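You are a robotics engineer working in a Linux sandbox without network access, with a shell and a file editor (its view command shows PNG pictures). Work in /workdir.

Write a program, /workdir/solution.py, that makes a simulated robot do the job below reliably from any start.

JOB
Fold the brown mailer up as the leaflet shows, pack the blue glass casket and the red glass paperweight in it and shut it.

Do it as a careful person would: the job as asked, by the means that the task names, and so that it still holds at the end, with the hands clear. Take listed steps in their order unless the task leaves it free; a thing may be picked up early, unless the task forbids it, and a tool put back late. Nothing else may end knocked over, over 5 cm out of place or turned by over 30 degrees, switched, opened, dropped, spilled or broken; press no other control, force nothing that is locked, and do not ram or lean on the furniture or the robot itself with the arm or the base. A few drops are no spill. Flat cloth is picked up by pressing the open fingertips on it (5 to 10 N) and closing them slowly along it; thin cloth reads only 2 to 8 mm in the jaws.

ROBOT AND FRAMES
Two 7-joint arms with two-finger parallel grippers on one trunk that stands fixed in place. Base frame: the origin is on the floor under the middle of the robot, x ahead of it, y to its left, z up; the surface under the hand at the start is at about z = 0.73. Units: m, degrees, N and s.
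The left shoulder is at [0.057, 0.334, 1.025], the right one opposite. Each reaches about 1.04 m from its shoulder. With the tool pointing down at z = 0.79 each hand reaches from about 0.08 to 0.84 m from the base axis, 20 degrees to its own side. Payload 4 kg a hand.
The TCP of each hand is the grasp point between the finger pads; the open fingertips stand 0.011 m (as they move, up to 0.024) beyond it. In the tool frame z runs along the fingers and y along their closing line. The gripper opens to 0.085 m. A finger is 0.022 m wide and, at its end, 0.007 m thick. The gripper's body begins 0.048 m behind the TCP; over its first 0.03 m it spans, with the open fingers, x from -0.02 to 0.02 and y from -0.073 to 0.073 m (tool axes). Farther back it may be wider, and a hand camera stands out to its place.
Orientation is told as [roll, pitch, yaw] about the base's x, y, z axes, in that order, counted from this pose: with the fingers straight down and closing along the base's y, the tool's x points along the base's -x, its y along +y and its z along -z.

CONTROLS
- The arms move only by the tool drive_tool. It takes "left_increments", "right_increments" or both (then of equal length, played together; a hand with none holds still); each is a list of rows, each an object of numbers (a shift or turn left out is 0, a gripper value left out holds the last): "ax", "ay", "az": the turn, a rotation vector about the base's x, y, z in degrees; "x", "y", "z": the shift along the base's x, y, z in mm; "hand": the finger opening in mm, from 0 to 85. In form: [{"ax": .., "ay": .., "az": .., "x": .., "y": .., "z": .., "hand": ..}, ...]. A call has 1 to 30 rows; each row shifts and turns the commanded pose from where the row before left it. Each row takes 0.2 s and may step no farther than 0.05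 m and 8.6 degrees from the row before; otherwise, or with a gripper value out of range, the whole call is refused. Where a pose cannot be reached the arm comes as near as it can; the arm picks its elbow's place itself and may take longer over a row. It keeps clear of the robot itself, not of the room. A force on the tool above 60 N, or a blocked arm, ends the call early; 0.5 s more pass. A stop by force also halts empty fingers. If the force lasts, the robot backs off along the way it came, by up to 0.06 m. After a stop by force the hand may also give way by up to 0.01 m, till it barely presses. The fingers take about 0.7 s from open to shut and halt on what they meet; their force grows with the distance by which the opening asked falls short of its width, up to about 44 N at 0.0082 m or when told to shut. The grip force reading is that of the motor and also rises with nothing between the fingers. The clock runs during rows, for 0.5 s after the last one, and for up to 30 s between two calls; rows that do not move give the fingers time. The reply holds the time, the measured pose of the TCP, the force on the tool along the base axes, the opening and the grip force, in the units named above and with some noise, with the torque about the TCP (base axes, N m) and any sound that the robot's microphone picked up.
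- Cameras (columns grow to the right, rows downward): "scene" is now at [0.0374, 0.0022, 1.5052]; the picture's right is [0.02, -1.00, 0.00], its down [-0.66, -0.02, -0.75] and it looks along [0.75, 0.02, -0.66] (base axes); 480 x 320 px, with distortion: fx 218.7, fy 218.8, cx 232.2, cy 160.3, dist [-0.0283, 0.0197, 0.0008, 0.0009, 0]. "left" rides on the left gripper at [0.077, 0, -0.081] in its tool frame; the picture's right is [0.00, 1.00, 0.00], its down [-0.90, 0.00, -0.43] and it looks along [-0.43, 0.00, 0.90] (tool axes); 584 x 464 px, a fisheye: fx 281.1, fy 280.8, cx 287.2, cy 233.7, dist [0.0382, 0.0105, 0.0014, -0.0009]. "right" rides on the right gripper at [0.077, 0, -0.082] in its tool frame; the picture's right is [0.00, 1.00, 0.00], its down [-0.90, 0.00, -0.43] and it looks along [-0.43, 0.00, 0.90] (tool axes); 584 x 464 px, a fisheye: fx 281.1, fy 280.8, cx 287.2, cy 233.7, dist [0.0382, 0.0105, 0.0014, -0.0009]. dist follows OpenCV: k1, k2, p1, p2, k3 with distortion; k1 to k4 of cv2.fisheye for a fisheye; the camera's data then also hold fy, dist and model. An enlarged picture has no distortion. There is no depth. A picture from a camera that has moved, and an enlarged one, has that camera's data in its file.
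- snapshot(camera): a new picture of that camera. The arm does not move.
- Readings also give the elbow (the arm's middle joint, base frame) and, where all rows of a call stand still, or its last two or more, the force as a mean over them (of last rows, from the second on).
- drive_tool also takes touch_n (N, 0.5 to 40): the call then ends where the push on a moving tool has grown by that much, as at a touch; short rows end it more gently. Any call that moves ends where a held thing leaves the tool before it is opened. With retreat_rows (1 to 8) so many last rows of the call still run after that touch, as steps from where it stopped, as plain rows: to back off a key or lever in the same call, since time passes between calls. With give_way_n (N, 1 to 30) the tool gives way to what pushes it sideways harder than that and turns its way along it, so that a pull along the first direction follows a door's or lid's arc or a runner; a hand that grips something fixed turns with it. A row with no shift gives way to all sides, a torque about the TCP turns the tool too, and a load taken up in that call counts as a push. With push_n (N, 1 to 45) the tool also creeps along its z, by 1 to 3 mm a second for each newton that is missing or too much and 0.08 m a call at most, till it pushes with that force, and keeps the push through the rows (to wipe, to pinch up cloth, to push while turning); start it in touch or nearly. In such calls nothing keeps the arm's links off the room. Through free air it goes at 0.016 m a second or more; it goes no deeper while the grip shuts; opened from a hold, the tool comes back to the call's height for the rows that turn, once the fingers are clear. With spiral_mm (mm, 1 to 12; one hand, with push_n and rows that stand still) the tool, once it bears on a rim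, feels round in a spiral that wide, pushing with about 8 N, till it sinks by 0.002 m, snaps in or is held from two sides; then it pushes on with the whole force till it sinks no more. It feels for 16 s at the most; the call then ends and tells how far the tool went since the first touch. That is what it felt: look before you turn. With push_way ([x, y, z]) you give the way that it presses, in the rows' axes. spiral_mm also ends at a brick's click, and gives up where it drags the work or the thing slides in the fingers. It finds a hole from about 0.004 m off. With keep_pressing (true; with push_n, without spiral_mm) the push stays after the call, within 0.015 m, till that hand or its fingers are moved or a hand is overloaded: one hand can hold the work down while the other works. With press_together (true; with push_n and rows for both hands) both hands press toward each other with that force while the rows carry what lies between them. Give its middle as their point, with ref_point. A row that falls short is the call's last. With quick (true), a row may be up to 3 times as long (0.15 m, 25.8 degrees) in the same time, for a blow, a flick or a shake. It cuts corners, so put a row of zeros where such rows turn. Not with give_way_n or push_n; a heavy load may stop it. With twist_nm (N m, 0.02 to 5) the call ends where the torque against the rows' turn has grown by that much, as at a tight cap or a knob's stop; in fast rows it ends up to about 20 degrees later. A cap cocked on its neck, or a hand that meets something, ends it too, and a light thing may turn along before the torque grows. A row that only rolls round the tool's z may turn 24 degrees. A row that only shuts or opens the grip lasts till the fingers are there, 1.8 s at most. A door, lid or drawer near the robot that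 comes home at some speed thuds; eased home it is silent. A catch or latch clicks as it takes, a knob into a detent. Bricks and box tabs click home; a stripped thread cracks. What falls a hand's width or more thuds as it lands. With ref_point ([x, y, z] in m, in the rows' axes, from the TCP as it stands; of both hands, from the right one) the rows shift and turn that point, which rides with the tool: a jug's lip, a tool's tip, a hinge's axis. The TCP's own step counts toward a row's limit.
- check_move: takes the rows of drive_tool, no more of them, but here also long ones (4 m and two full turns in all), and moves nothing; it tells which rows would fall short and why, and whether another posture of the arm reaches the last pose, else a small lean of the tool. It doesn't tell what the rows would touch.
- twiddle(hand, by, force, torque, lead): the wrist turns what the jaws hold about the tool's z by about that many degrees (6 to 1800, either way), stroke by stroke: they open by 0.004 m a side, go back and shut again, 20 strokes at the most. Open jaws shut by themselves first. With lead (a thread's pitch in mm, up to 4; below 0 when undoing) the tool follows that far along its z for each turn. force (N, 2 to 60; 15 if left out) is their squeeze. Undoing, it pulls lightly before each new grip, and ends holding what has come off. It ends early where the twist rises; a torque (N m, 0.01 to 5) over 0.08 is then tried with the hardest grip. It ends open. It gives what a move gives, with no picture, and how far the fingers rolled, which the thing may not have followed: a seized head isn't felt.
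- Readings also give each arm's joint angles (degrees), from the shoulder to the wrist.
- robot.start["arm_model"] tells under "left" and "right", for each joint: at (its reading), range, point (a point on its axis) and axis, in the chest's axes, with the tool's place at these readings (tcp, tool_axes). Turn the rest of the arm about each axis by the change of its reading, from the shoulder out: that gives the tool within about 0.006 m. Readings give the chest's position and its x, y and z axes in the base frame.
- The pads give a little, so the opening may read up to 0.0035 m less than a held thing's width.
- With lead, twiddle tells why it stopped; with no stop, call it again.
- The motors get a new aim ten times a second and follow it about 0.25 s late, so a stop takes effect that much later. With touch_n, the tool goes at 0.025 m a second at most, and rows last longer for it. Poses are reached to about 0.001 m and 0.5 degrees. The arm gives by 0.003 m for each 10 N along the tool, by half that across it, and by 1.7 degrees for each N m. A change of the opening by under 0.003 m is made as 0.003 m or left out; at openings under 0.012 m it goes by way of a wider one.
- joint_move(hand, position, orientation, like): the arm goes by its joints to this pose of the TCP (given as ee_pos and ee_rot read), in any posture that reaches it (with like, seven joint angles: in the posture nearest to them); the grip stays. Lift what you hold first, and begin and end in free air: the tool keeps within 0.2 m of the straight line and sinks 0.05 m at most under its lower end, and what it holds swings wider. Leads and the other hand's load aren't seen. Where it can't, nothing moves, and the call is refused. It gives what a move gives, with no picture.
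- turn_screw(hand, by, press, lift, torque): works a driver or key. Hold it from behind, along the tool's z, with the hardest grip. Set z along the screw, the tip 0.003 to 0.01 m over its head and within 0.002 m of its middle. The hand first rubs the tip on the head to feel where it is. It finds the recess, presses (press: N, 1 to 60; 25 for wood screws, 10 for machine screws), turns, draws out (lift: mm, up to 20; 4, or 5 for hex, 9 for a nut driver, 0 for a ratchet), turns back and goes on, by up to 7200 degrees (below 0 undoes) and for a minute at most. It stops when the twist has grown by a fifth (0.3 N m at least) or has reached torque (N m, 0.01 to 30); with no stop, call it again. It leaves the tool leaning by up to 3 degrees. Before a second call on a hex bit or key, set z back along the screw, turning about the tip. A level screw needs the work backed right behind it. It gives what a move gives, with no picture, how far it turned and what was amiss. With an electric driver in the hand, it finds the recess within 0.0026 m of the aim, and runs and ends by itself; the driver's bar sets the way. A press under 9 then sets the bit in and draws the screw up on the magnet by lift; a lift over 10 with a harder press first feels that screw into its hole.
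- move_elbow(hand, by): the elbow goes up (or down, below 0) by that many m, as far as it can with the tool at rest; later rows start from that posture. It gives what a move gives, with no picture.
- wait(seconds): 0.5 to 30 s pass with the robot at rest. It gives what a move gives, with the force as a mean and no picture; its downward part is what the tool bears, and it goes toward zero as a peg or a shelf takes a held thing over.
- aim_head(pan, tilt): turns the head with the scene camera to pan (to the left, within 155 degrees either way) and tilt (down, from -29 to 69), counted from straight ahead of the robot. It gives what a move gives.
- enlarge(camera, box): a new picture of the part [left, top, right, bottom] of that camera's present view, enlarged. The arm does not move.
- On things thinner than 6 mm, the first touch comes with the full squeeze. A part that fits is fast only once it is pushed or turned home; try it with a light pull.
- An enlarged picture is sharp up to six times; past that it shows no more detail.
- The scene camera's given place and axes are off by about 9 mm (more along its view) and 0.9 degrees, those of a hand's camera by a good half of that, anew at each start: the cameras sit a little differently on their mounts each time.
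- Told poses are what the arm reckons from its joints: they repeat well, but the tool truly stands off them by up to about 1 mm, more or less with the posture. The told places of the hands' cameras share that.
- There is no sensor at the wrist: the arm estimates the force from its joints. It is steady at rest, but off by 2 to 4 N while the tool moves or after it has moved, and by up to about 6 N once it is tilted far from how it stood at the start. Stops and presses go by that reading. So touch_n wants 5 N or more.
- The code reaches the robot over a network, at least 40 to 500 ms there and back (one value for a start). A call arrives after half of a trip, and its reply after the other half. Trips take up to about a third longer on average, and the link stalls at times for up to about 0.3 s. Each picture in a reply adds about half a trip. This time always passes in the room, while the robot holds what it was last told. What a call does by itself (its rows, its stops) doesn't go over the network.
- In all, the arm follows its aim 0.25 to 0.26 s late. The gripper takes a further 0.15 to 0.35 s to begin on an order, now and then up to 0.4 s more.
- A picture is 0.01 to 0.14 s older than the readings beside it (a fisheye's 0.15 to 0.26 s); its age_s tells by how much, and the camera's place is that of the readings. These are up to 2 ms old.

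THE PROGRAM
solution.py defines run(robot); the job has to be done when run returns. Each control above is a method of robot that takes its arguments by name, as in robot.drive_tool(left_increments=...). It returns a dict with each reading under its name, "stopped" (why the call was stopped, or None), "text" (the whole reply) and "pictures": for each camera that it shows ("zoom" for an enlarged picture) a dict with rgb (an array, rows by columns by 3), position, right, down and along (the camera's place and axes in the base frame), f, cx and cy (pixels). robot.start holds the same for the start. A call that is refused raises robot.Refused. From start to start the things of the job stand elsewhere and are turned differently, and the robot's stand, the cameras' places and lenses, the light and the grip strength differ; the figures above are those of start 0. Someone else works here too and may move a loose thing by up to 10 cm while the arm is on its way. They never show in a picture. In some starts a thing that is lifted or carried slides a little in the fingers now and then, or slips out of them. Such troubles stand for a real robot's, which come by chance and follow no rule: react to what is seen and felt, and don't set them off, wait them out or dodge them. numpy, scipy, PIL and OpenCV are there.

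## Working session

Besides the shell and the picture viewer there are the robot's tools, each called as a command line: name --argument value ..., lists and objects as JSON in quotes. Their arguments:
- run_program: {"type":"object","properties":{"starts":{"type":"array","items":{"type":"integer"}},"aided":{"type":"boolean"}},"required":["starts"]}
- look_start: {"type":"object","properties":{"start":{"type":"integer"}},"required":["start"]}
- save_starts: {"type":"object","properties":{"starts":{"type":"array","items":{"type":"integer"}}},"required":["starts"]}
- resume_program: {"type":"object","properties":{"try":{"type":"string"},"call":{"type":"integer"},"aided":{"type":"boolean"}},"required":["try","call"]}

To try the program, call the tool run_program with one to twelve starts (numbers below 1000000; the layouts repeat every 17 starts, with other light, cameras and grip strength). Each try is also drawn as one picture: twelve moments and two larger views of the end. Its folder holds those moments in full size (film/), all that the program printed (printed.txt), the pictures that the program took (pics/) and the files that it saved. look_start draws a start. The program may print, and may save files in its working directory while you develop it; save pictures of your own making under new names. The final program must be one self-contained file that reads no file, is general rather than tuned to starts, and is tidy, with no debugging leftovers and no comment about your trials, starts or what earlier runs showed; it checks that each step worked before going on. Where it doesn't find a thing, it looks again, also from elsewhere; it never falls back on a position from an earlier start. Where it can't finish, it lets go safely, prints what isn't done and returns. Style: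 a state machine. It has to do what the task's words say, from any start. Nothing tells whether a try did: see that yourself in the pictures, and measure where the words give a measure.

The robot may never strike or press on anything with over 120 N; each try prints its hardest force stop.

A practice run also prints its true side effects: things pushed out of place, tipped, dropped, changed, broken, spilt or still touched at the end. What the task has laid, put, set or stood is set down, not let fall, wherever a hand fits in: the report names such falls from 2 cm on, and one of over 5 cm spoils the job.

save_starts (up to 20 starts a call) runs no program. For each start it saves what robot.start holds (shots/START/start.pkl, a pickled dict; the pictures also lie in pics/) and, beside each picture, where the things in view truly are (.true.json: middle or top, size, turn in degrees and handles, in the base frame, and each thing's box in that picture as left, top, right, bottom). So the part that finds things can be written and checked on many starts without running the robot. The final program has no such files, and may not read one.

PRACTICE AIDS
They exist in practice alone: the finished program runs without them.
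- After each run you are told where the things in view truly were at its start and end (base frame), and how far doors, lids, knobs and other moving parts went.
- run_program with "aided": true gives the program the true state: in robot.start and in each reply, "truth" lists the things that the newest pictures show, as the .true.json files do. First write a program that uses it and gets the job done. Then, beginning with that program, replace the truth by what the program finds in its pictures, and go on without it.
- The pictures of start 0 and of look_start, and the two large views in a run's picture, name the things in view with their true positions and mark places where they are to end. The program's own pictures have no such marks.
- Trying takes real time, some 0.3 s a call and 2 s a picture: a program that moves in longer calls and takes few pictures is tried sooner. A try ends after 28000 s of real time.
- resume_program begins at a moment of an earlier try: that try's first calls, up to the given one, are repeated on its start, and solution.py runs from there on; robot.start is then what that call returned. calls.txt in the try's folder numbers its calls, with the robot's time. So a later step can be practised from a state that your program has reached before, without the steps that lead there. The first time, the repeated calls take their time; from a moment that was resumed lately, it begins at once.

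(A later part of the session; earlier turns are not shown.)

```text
start 118: the program ran to its end; ended at 1504 s after 693 calls; force stops 0; side effects: none; picture: runs/068_start118/film.png
truly, at the start (base frame, m): brown mailer middle [0.631, 0.063, 0.731], turned 38.0 degrees; blue glass casket middle [0.618, -0.272, 0.752], turned -128.0 degrees; brown mailer inside top [0.628, 0.066, 0.733], turned 38.0 degrees; red glass paperweight middle [0.543, -0.198, 0.75], turned 130.0 degrees; order board middle [0.586, -0.24, 0.735], turned -134.0 degrees; brown mailer left lid wing middle [0.441, 0.143, 0.731], turned to 0.0 degrees (shut 90.0, open 0.0); brown mailer left back ear middle [0.489, 0.067, 0.731], turned to 0.0 degrees (shut 90.0, open 0.0); brown mailer lid middle [0.522, 0.206, 0.731], turned to -0.0 degrees (shut 90.0, open 0.0); brown mailer back wall middle [0.576, 0.135, 0.731], turned to -0.0 degrees (shut 90.0, open 0.0); brown mailer left outer wall middle [0.534, -0.011, 0.731], turned to -0.0 degrees (shut 90.0, open 0.0); brown mailer left wall top middle [0.504, -0.034, 0.731], turned to 0.0 degrees (shut 90.0, open 0.0); brown mailer left inner wall middle [0.475, -0.056, 0.731], turned to 0.0 degrees (shut 90.0, open 0.0); brown mailer tuck flap middle [0.47, 0.273, 0.731], turned to -0.0 degrees (shut 90.0, open 0.0); brown mailer right lid wing middle [0.603, 0.268, 0.731], turned to 0.0 degrees (shut 90.0, open 0.0); brown mailer left front ear middle [0.598, -0.074, 0.731], turned to -0.0 degrees (shut 90.0, open 0.0); brown mailer right back ear middle [0.664, 0.201, 0.731], turned to 0.0 degrees (shut 90.0, open 0.0)
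truly, at the end (base frame, m): brown mailer middle [0.494, 0.132, 0.731], turned -80.0 degrees; order board middle [0.586, -0.24, 0.735], turned -134.0 degrees; brown mailer left wall top middle [0.479, 0.216, 0.799], turned to 90.9 degrees (shut 90.0, open 0.0); brown mailer left outer wall middle [0.479, 0.219, 0.766], turned to 89.6 degrees (shut 90.0, open 0.0); brown mailer left front ear middle [0.448, 0.21, 0.764], turned to 89.5 degrees (shut 90.0, open 0.0); brown mailer left lid wing middle [0.482, 0.209, 0.772], turned to 89.1 degrees (shut 90.0, open 0.0); brown mailer left inner wall middle [0.48, 0.212, 0.766], turned to 88.4 degrees (shut 90.0, open 0.0)
truly, parts that move: brown mailer left lid wing turns from 90 (shut) to 0 (open) degrees: 0 at the start, -8.6 to 147.5 on the way, 89.1 at the end; brown mailer left back ear turns from 90 (shut) to 0 (open) degrees: 0 at the start, -35.7 to 145.6 on the way, 89.5 at the end; brown mailer lid turns from 90 (shut) to 0 (open) degrees: -0 at the start, -2.5 to 91.4 on the way, 91.4 at the end; brown mailer back wall turns from 90 (shut) to 0 (open) degrees: -0 at the start, -0 to 150.5 on the way, 91 at the end; brown mailer left outer wall turns from 90 (shut) to 0 (open) degrees: -0 at the start, -0.1 to 90.4 on the way, 89.6 at the end; brown mailer left wall top turns from 90 (shut) to 0 (open) degrees: 0 at the start, -0.2 to 98.1 on the way, 90.9 at the end; brown mailer left inner wall turns from 90 (shut) to 0 (open) degrees: 0 at the start, 0 to 110.1 on the way, 88.4 at the end; brown mailer tuck flap turns from 90 (shut) to 0 (open) degrees: -0 at the start, -0.6 to 120.7 on the way, 88.2 at the end
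lay the blank square: the blank does not yet lie square
lay the blank square: the blank does not yet lie square
lay the blank square: the blank does not yet lie square
The mailer is folded, packed and shut.

start 119: the program ran to its end; ended at 1383 s after 676 calls; force stops 0; side effects: none; picture: runs/068_start119/film.png
truly, at the start (base frame, m): brown mailer middle [0.591, 0.221, 0.731], turned -39.0 degrees; blue glass casket middle [0.654, -0.046, 0.752], turned -48.0 degrees; brown mailer inside top [0.593, 0.224, 0.733], turned -39.0 degrees; red glass paperweight middle [0.569, -0.108, 0.75], turned -150.0 degrees; order board middle [0.618, -0.073, 0.735], turned -54.0 degrees; brown mailer left outer wall middle [0.496, 0.299, 0.731], turned to -0.0 degrees (shut 90.0, open 0.0); brown mailer left wall top middle [0.467, 0.322, 0.731], turned to 0.0 degrees (shut 90.0, open 0.0); brown mailer left inner wall middle [0.438, 0.345, 0.731], turned to 0.0 degrees (shut 90.0, open 0.0); brown mailer left back ear middle [0.561, 0.36, 0.731], turned to 0.0 degrees (shut 90.0, open 0.0); brown mailer left front ear middle [0.449, 0.222, 0.731], turned to -0.0 degrees (shut 90.0, open 0.0); brown mailer back wall middle [0.648, 0.292, 0.731], turned to -0.0 degrees (shut 90.0, open 0.0); brown mailer front wall middle [0.534, 0.151, 0.731], turned to 0.0 degrees (shut 90.0, open 0.0); brown mailer right front ear middle [0.62, 0.083, 0.731], turned to -0.0 degrees (shut 90.0, open 0.0); brown mailer left lid wing middle [0.625, 0.425, 0.731], turned to 0.0 degrees (shut 90.0, open 0.0); brown mailer lid middle [0.704, 0.361, 0.731], turned to -0.0 degrees (shut 90.0, open 0.0); brown mailer right outer wall middle [0.686, 0.144, 0.731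], turned to -0.0 degrees (shut 90.0, open 0.0)
truly, at the end (base frame, m): brown mailer middle [0.478, 0.173, 0.731], turned -81.0 degrees; brown mailer left wall top middle [0.464, 0.257, 0.799], turned to 91.2 degrees (shut 90.0, open 0.0); blue glass wheel middle [0.601, -0.516, 0.748], turned 90.0 degrees; brown mailer left outer wall middle [0.463, 0.261, 0.766], turned to 89.6 degrees (shut 90.0, open 0.0); brown mailer left front ear middle [0.433, 0.252, 0.764], turned to 89.5 degrees (shut 90.0, open 0.0); brown mailer left lid wing middle [0.467, 0.25, 0.772], turned to 89.1 degrees (shut 90.0, open 0.0); brown mailer left inner wall middle [0.465, 0.254, 0.766], turned to 88.2 degrees (shut 90.0, open 0.0); kaleidoscope barrel middle [0.599, -0.651, 0.795], turned -82.0 degrees; brown mailer lid middle [0.478, 0.173, 0.797], turned to 91.4 degrees (shut 90.0, open 0.0); wheel board middle [0.673, -0.58, 0.741], turned -90.0 degrees; brown mailer front wall middle [0.422, 0.164, 0.765], turned to 89.3 degrees (shut 90.0, open 0.0); brown mailer tuck flap middle [0.425, 0.165, 0.764], turned to 88.2 degrees (shut 90.0, open 0.0); brown mailer back wall middle [0.533, 0.182, 0.766], turned to 91.0 degrees (shut 90.0, open 0.0)
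truly, parts that move: brown mailer left outer wall turns from 90 (shut) to 0 (open) degrees: -0 at the start, -0 to 90.4 on the way, 89.6 at the end; brown mailer left wall top turns from 90 (shut) to 0 (open) degrees: 0 at the start, -0.1 to 98.3 on the way, 91.2 at the end; brown mailer left inner wall turns from 90 (shut) to 0 (open) degrees: 0 at the start, 0 to 106.5 on the way, 88.2 at the end; brown mailer left back ear turns from 90 (shut) to 0 (open) degrees: 0 at the start, -32.2 to 145.2 on the way, 89.5 at the end; brown mailer left front ear turns from 90 (shut) to 0 (open) degrees: -0 at the start, -30.8 to 149 on the way, 89.5 at the end; brown mailer back wall turns from 90 (shut) to 0 (open) degrees: -0 at the start, -0 to 149.6 on the way, 91 at the end; brown mailer front wall turns from 90 (shut) to 0 (open) degrees: 0 at the start, -0.1 to 149.4 on the way, 89.3 at the end; brown mailer right front ear turns from 90 (shut) to 0 (open) degrees: -0 at the start, -30.8 to 147.6 on the way, 89.5 at the end
lay the blank square: the blank does not yet lie square
The mailer is folded, packed and shut.

start 120: the program ran to its end; ended at 1524 s after 685 calls; force stops 0; side effects: none; picture: runs/068_start120/film.png
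truly, at the start (base frame, m): brown mailer middle [0.595, 0.282, 0.731], turned -95.0 degrees; blue glass casket middle [0.717, -0.137, 0.752], turned 73.0 degrees; brown mailer inside top [0.599, 0.281, 0.733], turned -95.0 degrees; red glass paperweight middle [0.813, -0.178, 0.75], turned -29.0 degrees; brown mailer front wall middle [0.505, 0.29, 0.731], turned to 0.0 degrees (shut 90.0, open 0.0); brown mailer left front ear middle [0.517, 0.4, 0.731], turned to -0.0 degrees (shut 90.0, open 0.0); brown mailer left outer wall middle [0.607, 0.404, 0.731], turned to -0.0 degrees (shut 90.0, open 0.0); brown mailer right front ear middle [0.496, 0.18, 0.731], turned to -0.0 degrees (shut 90.0, open 0.0); brown mailer back wall middle [0.685, 0.273, 0.731], turned to -0.0 degrees (shut 90.0, open 0.0); brown mailer right outer wall middle [0.584, 0.16, 0.731], turned to -0.0 degrees (shut 90.0, open 0.0); brown mailer left wall top middle [0.61, 0.441, 0.731], turned to 0.0 degrees (shut 90.0, open 0.0); brown mailer left back ear middle [0.694, 0.383, 0.731], turned to 0.0 degrees (shut 90.0, open 0.0); brown mailer right wall top middle [0.58, 0.123, 0.731], turned to 0.0 degrees (shut 90.0, open 0.0); brown mailer right back ear middle [0.673, 0.164, 0.731], turned to 0.0 degrees (shut 90.0, open 0.0); brown mailer left inner wall middle [0.614, 0.477, 0.731], turned to 0.0 degrees (shut 90.0, open 0.0); brown mailer right inner wall middle [0.577, 0.086, 0.731], turned to 0.0 degrees (shut 90.0, open 0.0)
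truly, at the end (base frame, m): brown mailer middle [0.534, 0.131, 0.731], turned -90.0 degrees; brown mailer inside top [0.538, 0.131, 0.733], turned -90.0 degrees; brown mailer left wall top middle [0.535, 0.216, 0.799], turned to 91.6 degrees (shut 90.0, open 0.0); brown mailer left outer wall middle [0.535, 0.219, 0.766], turned to 89.6 degrees (shut 90.0, open 0.0); brown mailer left inner wall middle [0.535, 0.212, 0.766], turned to 87.8 degrees (shut 90.0, open 0.0); brown mailer left lid wing middle [0.536, 0.208, 0.772], turned to 89.1 degrees (shut 90.0, open 0.0); blue glass wheel middle [0.701, -0.566, 0.748], turned 90.0 degrees
truly, parts that move: brown mailer front wall turns from 90 (shut) to 0 (open) degrees: 0 at the start, -0.5 to 148.5 on the way, 89.4 at the end; brown mailer left front ear turns from 90 (shut) to 0 (open) degrees: -0 at the start, -27.8 to 149.2 on the way, 89.5 at the end; brown mailer left outer wall turns from 90 (shut) to 0 (open) degrees: -0 at the start, -0 to 90.4 on the way, 89.6 at the end; brown mailer right front ear turns from 90 (shut) to 0 (open) degrees: -0 at the start, -27.8 to 150.9 on the way, 89.5 at the end; brown mailer back wall turns from 90 (shut) to 0 (open) degrees: -0 at the start, -0 to 149.1 on the way, 91 at the end; brown mailer right outer wall turns from 90 (shut) to 0 (open) degrees: -0 at the start, -0.3 to 92 on the way, 89.6 at the end; brown mailer left wall top turns from 90 (shut) to 0 (open) degrees: 0 at the start, -0.4 to 98.8 on the way, 91.6 at the end; brown mailer left back ear turns from 90 (shut) to 0 (open) degrees: 0 at the start, -30.6 to 144.7 on the way, 89.5 at the end
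shut the lid: the lid did not stay shut
The mailer is folded, packed and shut.

start 121: the program ran to its end; ended at 1503 s after 663 calls; force stops 0; side effects: none; picture: runs/068_start121/film.png
truly, at the start (base frame, m): brown mailer middle [0.585, 0.074, 0.731], turned -53.0 degrees; blue glass casket middle [0.665, -0.267, 0.752], turned 1.0 degrees; brown mailer inside top [0.588, 0.077, 0.733], turned -53.0 degrees; red glass paperweight middle [0.656, -0.372, 0.75], turned -101.0 degrees; brown mailer left outer wall middle [0.511, 0.172, 0.731], turned to -0.0 degrees (shut 90.0, open 0.0); brown mailer left wall top middle [0.488, 0.202, 0.731], turned to 0.0 degrees (shut 90.0, open 0.0); brown mailer left front ear middle [0.447, 0.108, 0.731], turned to -0.0 degrees (shut 90.0, open 0.0); brown mailer left back ear middle [0.589, 0.216, 0.731], turned to 0.0 degrees (shut 90.0, open 0.0); brown mailer left inner wall middle [0.466, 0.231, 0.731], turned to 0.0 degrees (shut 90.0, open 0.0); brown mailer front wall middle [0.513, 0.02, 0.731], turned to 0.0 degrees (shut 90.0, open 0.0); brown mailer back wall middle [0.657, 0.129, 0.731], turned to -0.0 degrees (shut 90.0, open 0.0); brown mailer left lid wing middle [0.666, 0.264, 0.731], turned to 0.0 degrees (shut 90.0, open 0.0); brown mailer lid middle [0.728, 0.183, 0.731], turned to -0.0 degrees (shut 90.0, open 0.0); brown mailer right outer wall middle [0.659, -0.023, 0.731], turned to -0.0 degrees (shut 90.0, open 0.0); brown mailer right front ear middle [0.581, -0.067, 0.731], turned to -0.0 degrees (shut 90.0, open 0.0); brown mailer right back ear middle [0.723, 0.041, 0.731], turned to 0.0 degrees (shut 90.0, open 0.0)
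truly, at the end (base frame, m): brown mailer middle [0.467, 0.129, 0.731], turned -89.0 degrees; brown mailer left wall top middle [0.467, 0.214, 0.799], turned to 91.6 degrees (shut 90.0, open 0.0); order board middle [0.661, -0.312, 0.735], turned -5.0 degrees; brown mailer left front ear middle [0.435, 0.214, 0.764], turned to 89.5 degrees (shut 90.0, open 0.0); brown mailer left outer wall middle [0.467, 0.218, 0.766], turned to 89.6 degrees (shut 90.0, open 0.0); brown mailer left inner wall middle [0.467, 0.211, 0.766], turned to 87.8 degrees (shut 90.0, open 0.0); brown mailer left lid wing middle [0.468, 0.207, 0.772], turned to 89.1 degrees (shut 90.0, open 0.0)
truly, parts that move: brown mailer left outer wall turns from 90 (shut) to 0 (open) degrees: -0 at the start, -0 to 90.4 on the way, 89.6 at the end; brown mailer left wall top turns from 90 (shut) to 0 (open) degrees: 0 at the start, -0.5 to 99.2 on the way, 91.6 at the end; brown mailer left front ear turns from 90 (shut) to 0 (open) degrees: -0 at the start, -30.1 to 146.6 on the way, 89.5 at the end; brown mailer left back ear turns from 90 (shut) to 0 (open) degrees: 0 at the start, -29.1 to 149.2 on the way, 89.5 at the end; brown mailer left inner wall turns from 90 (shut) to 0 (open) degrees: 0 at the start, -0.1 to 110.8 on the way, 87.8 at the end; brown mailer front wall turns from 90 (shut) to 0 (open) degrees: 0 at the start, 0 to 149.2 on the way, 89.4 at the end; brown mailer back wall turns from 90 (shut) to 0 (open) degrees: -0 at the start, -0 to 148.8 on the way, 91 at the end; brown mailer left lid wing turns from 90 (shut) to 0 (open) degrees: 0 at the start, -10.9 to 152 on the way, 89.1 at the end
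lay the blank square: the blank does not yet lie square
The mailer is folded, packed and shut.

start 122: the program ran to its end; ended at 1322 s after 663 calls; force stops 0; side effects: none; picture: runs/068_start122/film.png
truly, at the start (base frame, m): brown mailer middle [0.572, 0.324, 0.731], turned -46.0 degrees; blue glass casket middle [0.517, -0.083, 0.752], turned 109.0 degrees; brown mailer inside top [0.575, 0.327, 0.733], turned -46.0 degrees; red glass paperweight middle [0.62, -0.06, 0.75], turned 7.0 degrees; order board middle [0.561, -0.073, 0.735], turned 103.0 degrees; brown mailer left outer wall middle [0.487, 0.413, 0.731], turned to -0.0 degrees (shut 90.0, open 0.0); brown mailer left wall top middle [0.461, 0.44, 0.731], turned to 0.0 degrees (shut 90.0, open 0.0); brown mailer left inner wall middle [0.436, 0.466, 0.731], turned to 0.0 degrees (shut 90.0, open 0.0); brown mailer left front ear middle [0.431, 0.342, 0.731], turned to -0.0 degrees (shut 90.0, open 0.0); brown mailer left back ear middle [0.56, 0.465, 0.731], turned to 0.0 degrees (shut 90.0, open 0.0); brown mailer front wall middle [0.507, 0.262, 0.731], turned to 0.0 degrees (shut 90.0, open 0.0); brown mailer back wall middle [0.637, 0.387, 0.731], turned to -0.0 degrees (shut 90.0, open 0.0); brown mailer left lid wing middle [0.631, 0.522, 0.731], turned to 0.0 degrees (shut 90.0, open 0.0); brown mailer right front ear middle [0.583, 0.183, 0.731], turned to -0.0 degrees (shut 90.0, open 0.0); brown mailer lid middle [0.702, 0.448, 0.731], turned to -0.0 degrees (shut 90.0, open 0.0); brown mailer right outer wall middle [0.656, 0.235, 0.731], turned to -0.0 degrees (shut 90.0, open 0.0)
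truly, at the end (base frame, m): brown mailer middle [0.469, 0.191, 0.731], turned -89.0 degrees; brown mailer inside top [0.473, 0.191, 0.733], turned -89.0 degrees; brown mailer left wall top middle [0.468, 0.276, 0.799], turned to 91.2 degrees (shut 90.0, open 0.0); brown mailer left outer wall middle [0.468, 0.279, 0.766], turned to 89.6 degrees (shut 90.0, open 0.0); blue glass wheel middle [0.601, -0.516, 0.748], turned 90.0 degrees; brown mailer left lid wing middle [0.469, 0.268, 0.772], turned to 89.1 degrees (shut 90.0, open 0.0); brown mailer left inner wall middle [0.468, 0.272, 0.766], turned to 88.1 degrees (shut 90.0, open 0.0); kaleidoscope barrel middle [0.599, -0.652, 0.795], turned -82.0 degrees; brown mailer lid middle [0.469, 0.191, 0.797], turned to 91.5 degrees (shut 90.0, open 0.0); brown mailer front wall middle [0.412, 0.19, 0.765], turned to 89.4 degrees (shut 90.0, open 0.0); brown mailer tuck flap middle [0.415, 0.19, 0.764], turned to 88.2 degrees (shut 90.0, open 0.0); wheel board middle [0.673, -0.58, 0.741], turned -90.0 degrees; brown mailer back wall middle [0.525, 0.192, 0.766], turned to 90.9 degrees (shut 90.0, open 0.0)
truly, parts that move: brown mailer left outer wall turns from 90 (shut) to 0 (open) degrees: -0 at the start, -0 to 90.4 on the way, 89.6 at the end; brown mailer left wall top turns from 90 (shut) to 0 (open) degrees: 0 at the start, -0.2 to 98.5 on the way, 91.2 at the end; brown mailer left inner wall turns from 90 (shut) to 0 (open) degrees: 0 at the start, -0.1 to 107.4 on the way, 88.1 at the end; brown mailer left front ear turns from 90 (shut) to 0 (open) degrees: -0 at the start, -29.2 to 146.6 on the way, 89.5 at the end; brown mailer left back ear turns from 90 (shut) to 0 (open) degrees: 0 at the start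, -30.4 to 147.9 on the way, 89.5 at the end; brown mailer front wall turns from 90 (shut) to 0 (open) degrees: 0 at the start, 0 to 149 on the way, 89.4 at the end; brown mailer back wall turns from 90 (shut) to 0 (open) degrees: -0 at the start, -0 to 149.1 on the way, 90.9 at the end; brown mailer left lid wing turns from 90 (shut) to 0 (open) degrees: 0 at the start, -10.8 to 149.9 on the way, 89.1 at the end
The mailer is folded, packed and shut.

start 123: the program ran to its end; ended at 1446 s after 625 calls; force stops 0; side effects: none; picture: runs/068_start123/film.png
truly, at the start (base frame, m): brown mailer middle [0.431, 0.278, 0.731], turned -77.0 degrees; blue glass casket middle [0.533, -0.076, 0.752], turned -72.0 degrees; brown mailer inside top [0.435, 0.279, 0.733], turned -77.0 degrees; red glass paperweight middle [0.43, -0.098, 0.75], turned -174.0 degrees; kaleidoscope barrel middle [0.549, -0.701, 0.795], turned -82.0 degrees; blue glass wheel middle [0.551, -0.566, 0.748], turned 90.0 degrees; brown mailer back wall middle [0.52, 0.298, 0.731], turned to -0.0 degrees (shut 90.0, open 0.0); brown mailer left outer wall middle [0.404, 0.397, 0.731], turned to -0.0 degrees (shut 90.0, open 0.0); brown mailer left back ear middle [0.494, 0.405, 0.731], turned to 0.0 degrees (shut 90.0, open 0.0); brown mailer front wall middle [0.343, 0.258, 0.731], turned to -0.0 degrees (shut 90.0, open 0.0); brown mailer left wall top middle [0.396, 0.434, 0.731], turned to 0.0 degrees (shut 90.0, open 0.0); brown mailer left front ear middle [0.32, 0.365, 0.731], turned to -0.0 degrees (shut 90.0, open 0.0); brown mailer right outer wall middle [0.459, 0.158, 0.731], turned to -0.0 degrees (shut 90.0, open 0.0); wheel board middle [0.623,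 -0.63, 0.741], turned -90.0 degrees; brown mailer right back ear middle [0.543, 0.19, 0.731], turned to 0.0 degrees (shut 90.0, open 0.0); brown mailer lid middle [0.606, 0.318, 0.731], turned to -0.0 degrees (shut 90.0, open 0.0)
truly, at the end (base frame, m): brown mailer middle [0.47, 0.192, 0.731], turned -85.0 degrees; brown mailer inside top [0.474, 0.193, 0.733], turned -85.0 degrees; brown mailer left wall top middle [0.463, 0.277, 0.799], turned to 92.0 degrees (shut 90.0, open 0.0); blue glass wheel middle [0.551, -0.566, 0.748], turned 90.0 degrees; brown mailer left outer wall middle [0.463, 0.28, 0.766], turned to 89.6 degrees (shut 90.0, open 0.0); brown mailer left front ear middle [0.432, 0.274, 0.764], turned to 89.5 degrees (shut 90.0, open 0.0); brown mailer left lid wing middle [0.465, 0.269, 0.772], turned to 89.1 degrees (shut 90.0, open 0.0); brown mailer left inner wall middle [0.464, 0.273, 0.766], turned to 87.4 degrees (shut 90.0, open 0.0); kaleidoscope barrel middle [0.549, -0.701, 0.795], turned -82.0 degrees; brown mailer lid middle [0.471, 0.192, 0.797], turned to 91.3 degrees (shut 90.0, open 0.0); brown mailer front wall middle [0.414, 0.187, 0.765], turned to 89.3 degrees (shut 90.0, open 0.0); brown mailer tuck flap middle [0.417, 0.188, 0.764], turned to 88.3 degrees (shut 90.0, open 0.0); order board middle [0.489, -0.086, 0.735], turned -78.0 degrees; wheel board middle [0.623, -0.63, 0.741], turned -90.0 degrees; brown mailer back wall middle [0.526, 0.197, 0.766], turned to 91.1 degrees (shut 90.0, open 0.0); red glass wheel middle [0.695, -0.566, 0.748], turned 170.0 degrees
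truly, parts that move: brown mailer back wall turns from 90 (shut) to 0 (open) degrees: -0 at the start, -0 to 148.3 on the way, 91.1 at the end; brown mailer left outer wall turns from 90 (shut) to 0 (open) degrees: -0 at the start, -0 to 90.4 on the way, 89.6 at the end; brown mailer left back ear turns from 90 (shut) to 0 (open) degrees: 0 at the start, -27.8 to 147.6 on the way, 89.5 at the end; brown mailer front wall turns from 90 (shut) to 0 (open) degrees: -0 at the start, -0 to 149.8 on the way, 89.3 at the end; brown mailer left wall top turns from 90 (shut) to 0 (open) degrees: 0 at the start, -0.3 to 98.3 on the way, 92 at the end; brown mailer left front ear turns from 90 (shut) to 0 (open) degrees: -0 at the start, -32.5 to 146.5 on the way, 89.5 at the end; brown mailer right outer wall turns from 90 (shut) to 0 (open) degrees: -0 at the start, -0.1 to 90.9 on the way, 89.6 at the end; brown mailer right back ear turns from 90 (shut) to 0 (open) degrees: 0 at the start, -27.8 to 145 on the way, 89.5 at the end
The mailer is folded, packed and shut.
```

```bash
cd /workdir; ls runs | tail -20; wc -l src/*.py
```

```text
063_start59
063_start61
063_start63
063_start65
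064_start110
065_start110
066_start110
067_start110
068_start112
068_start113
068_start114
068_start115
068_start116
068_start117
068_start118
068_start119
068_start120
068_start121
068_start122
068_start123
   175 src/a_base.py
   193 src/b_view.py
   295 src/c_rig.py
   288 src/d_eyes.py
   154 src/e_poses.py
   733 src/f_job.py
    17 src/geo.py
    62 src/mock.py
    38 src/scan.py
    14 src/x_drop.py
    14 src/x_drop2.py
    15 src/x_hold.py
     9 src/x_miss.py
   110 src/z_dev.py
  2117 total
```

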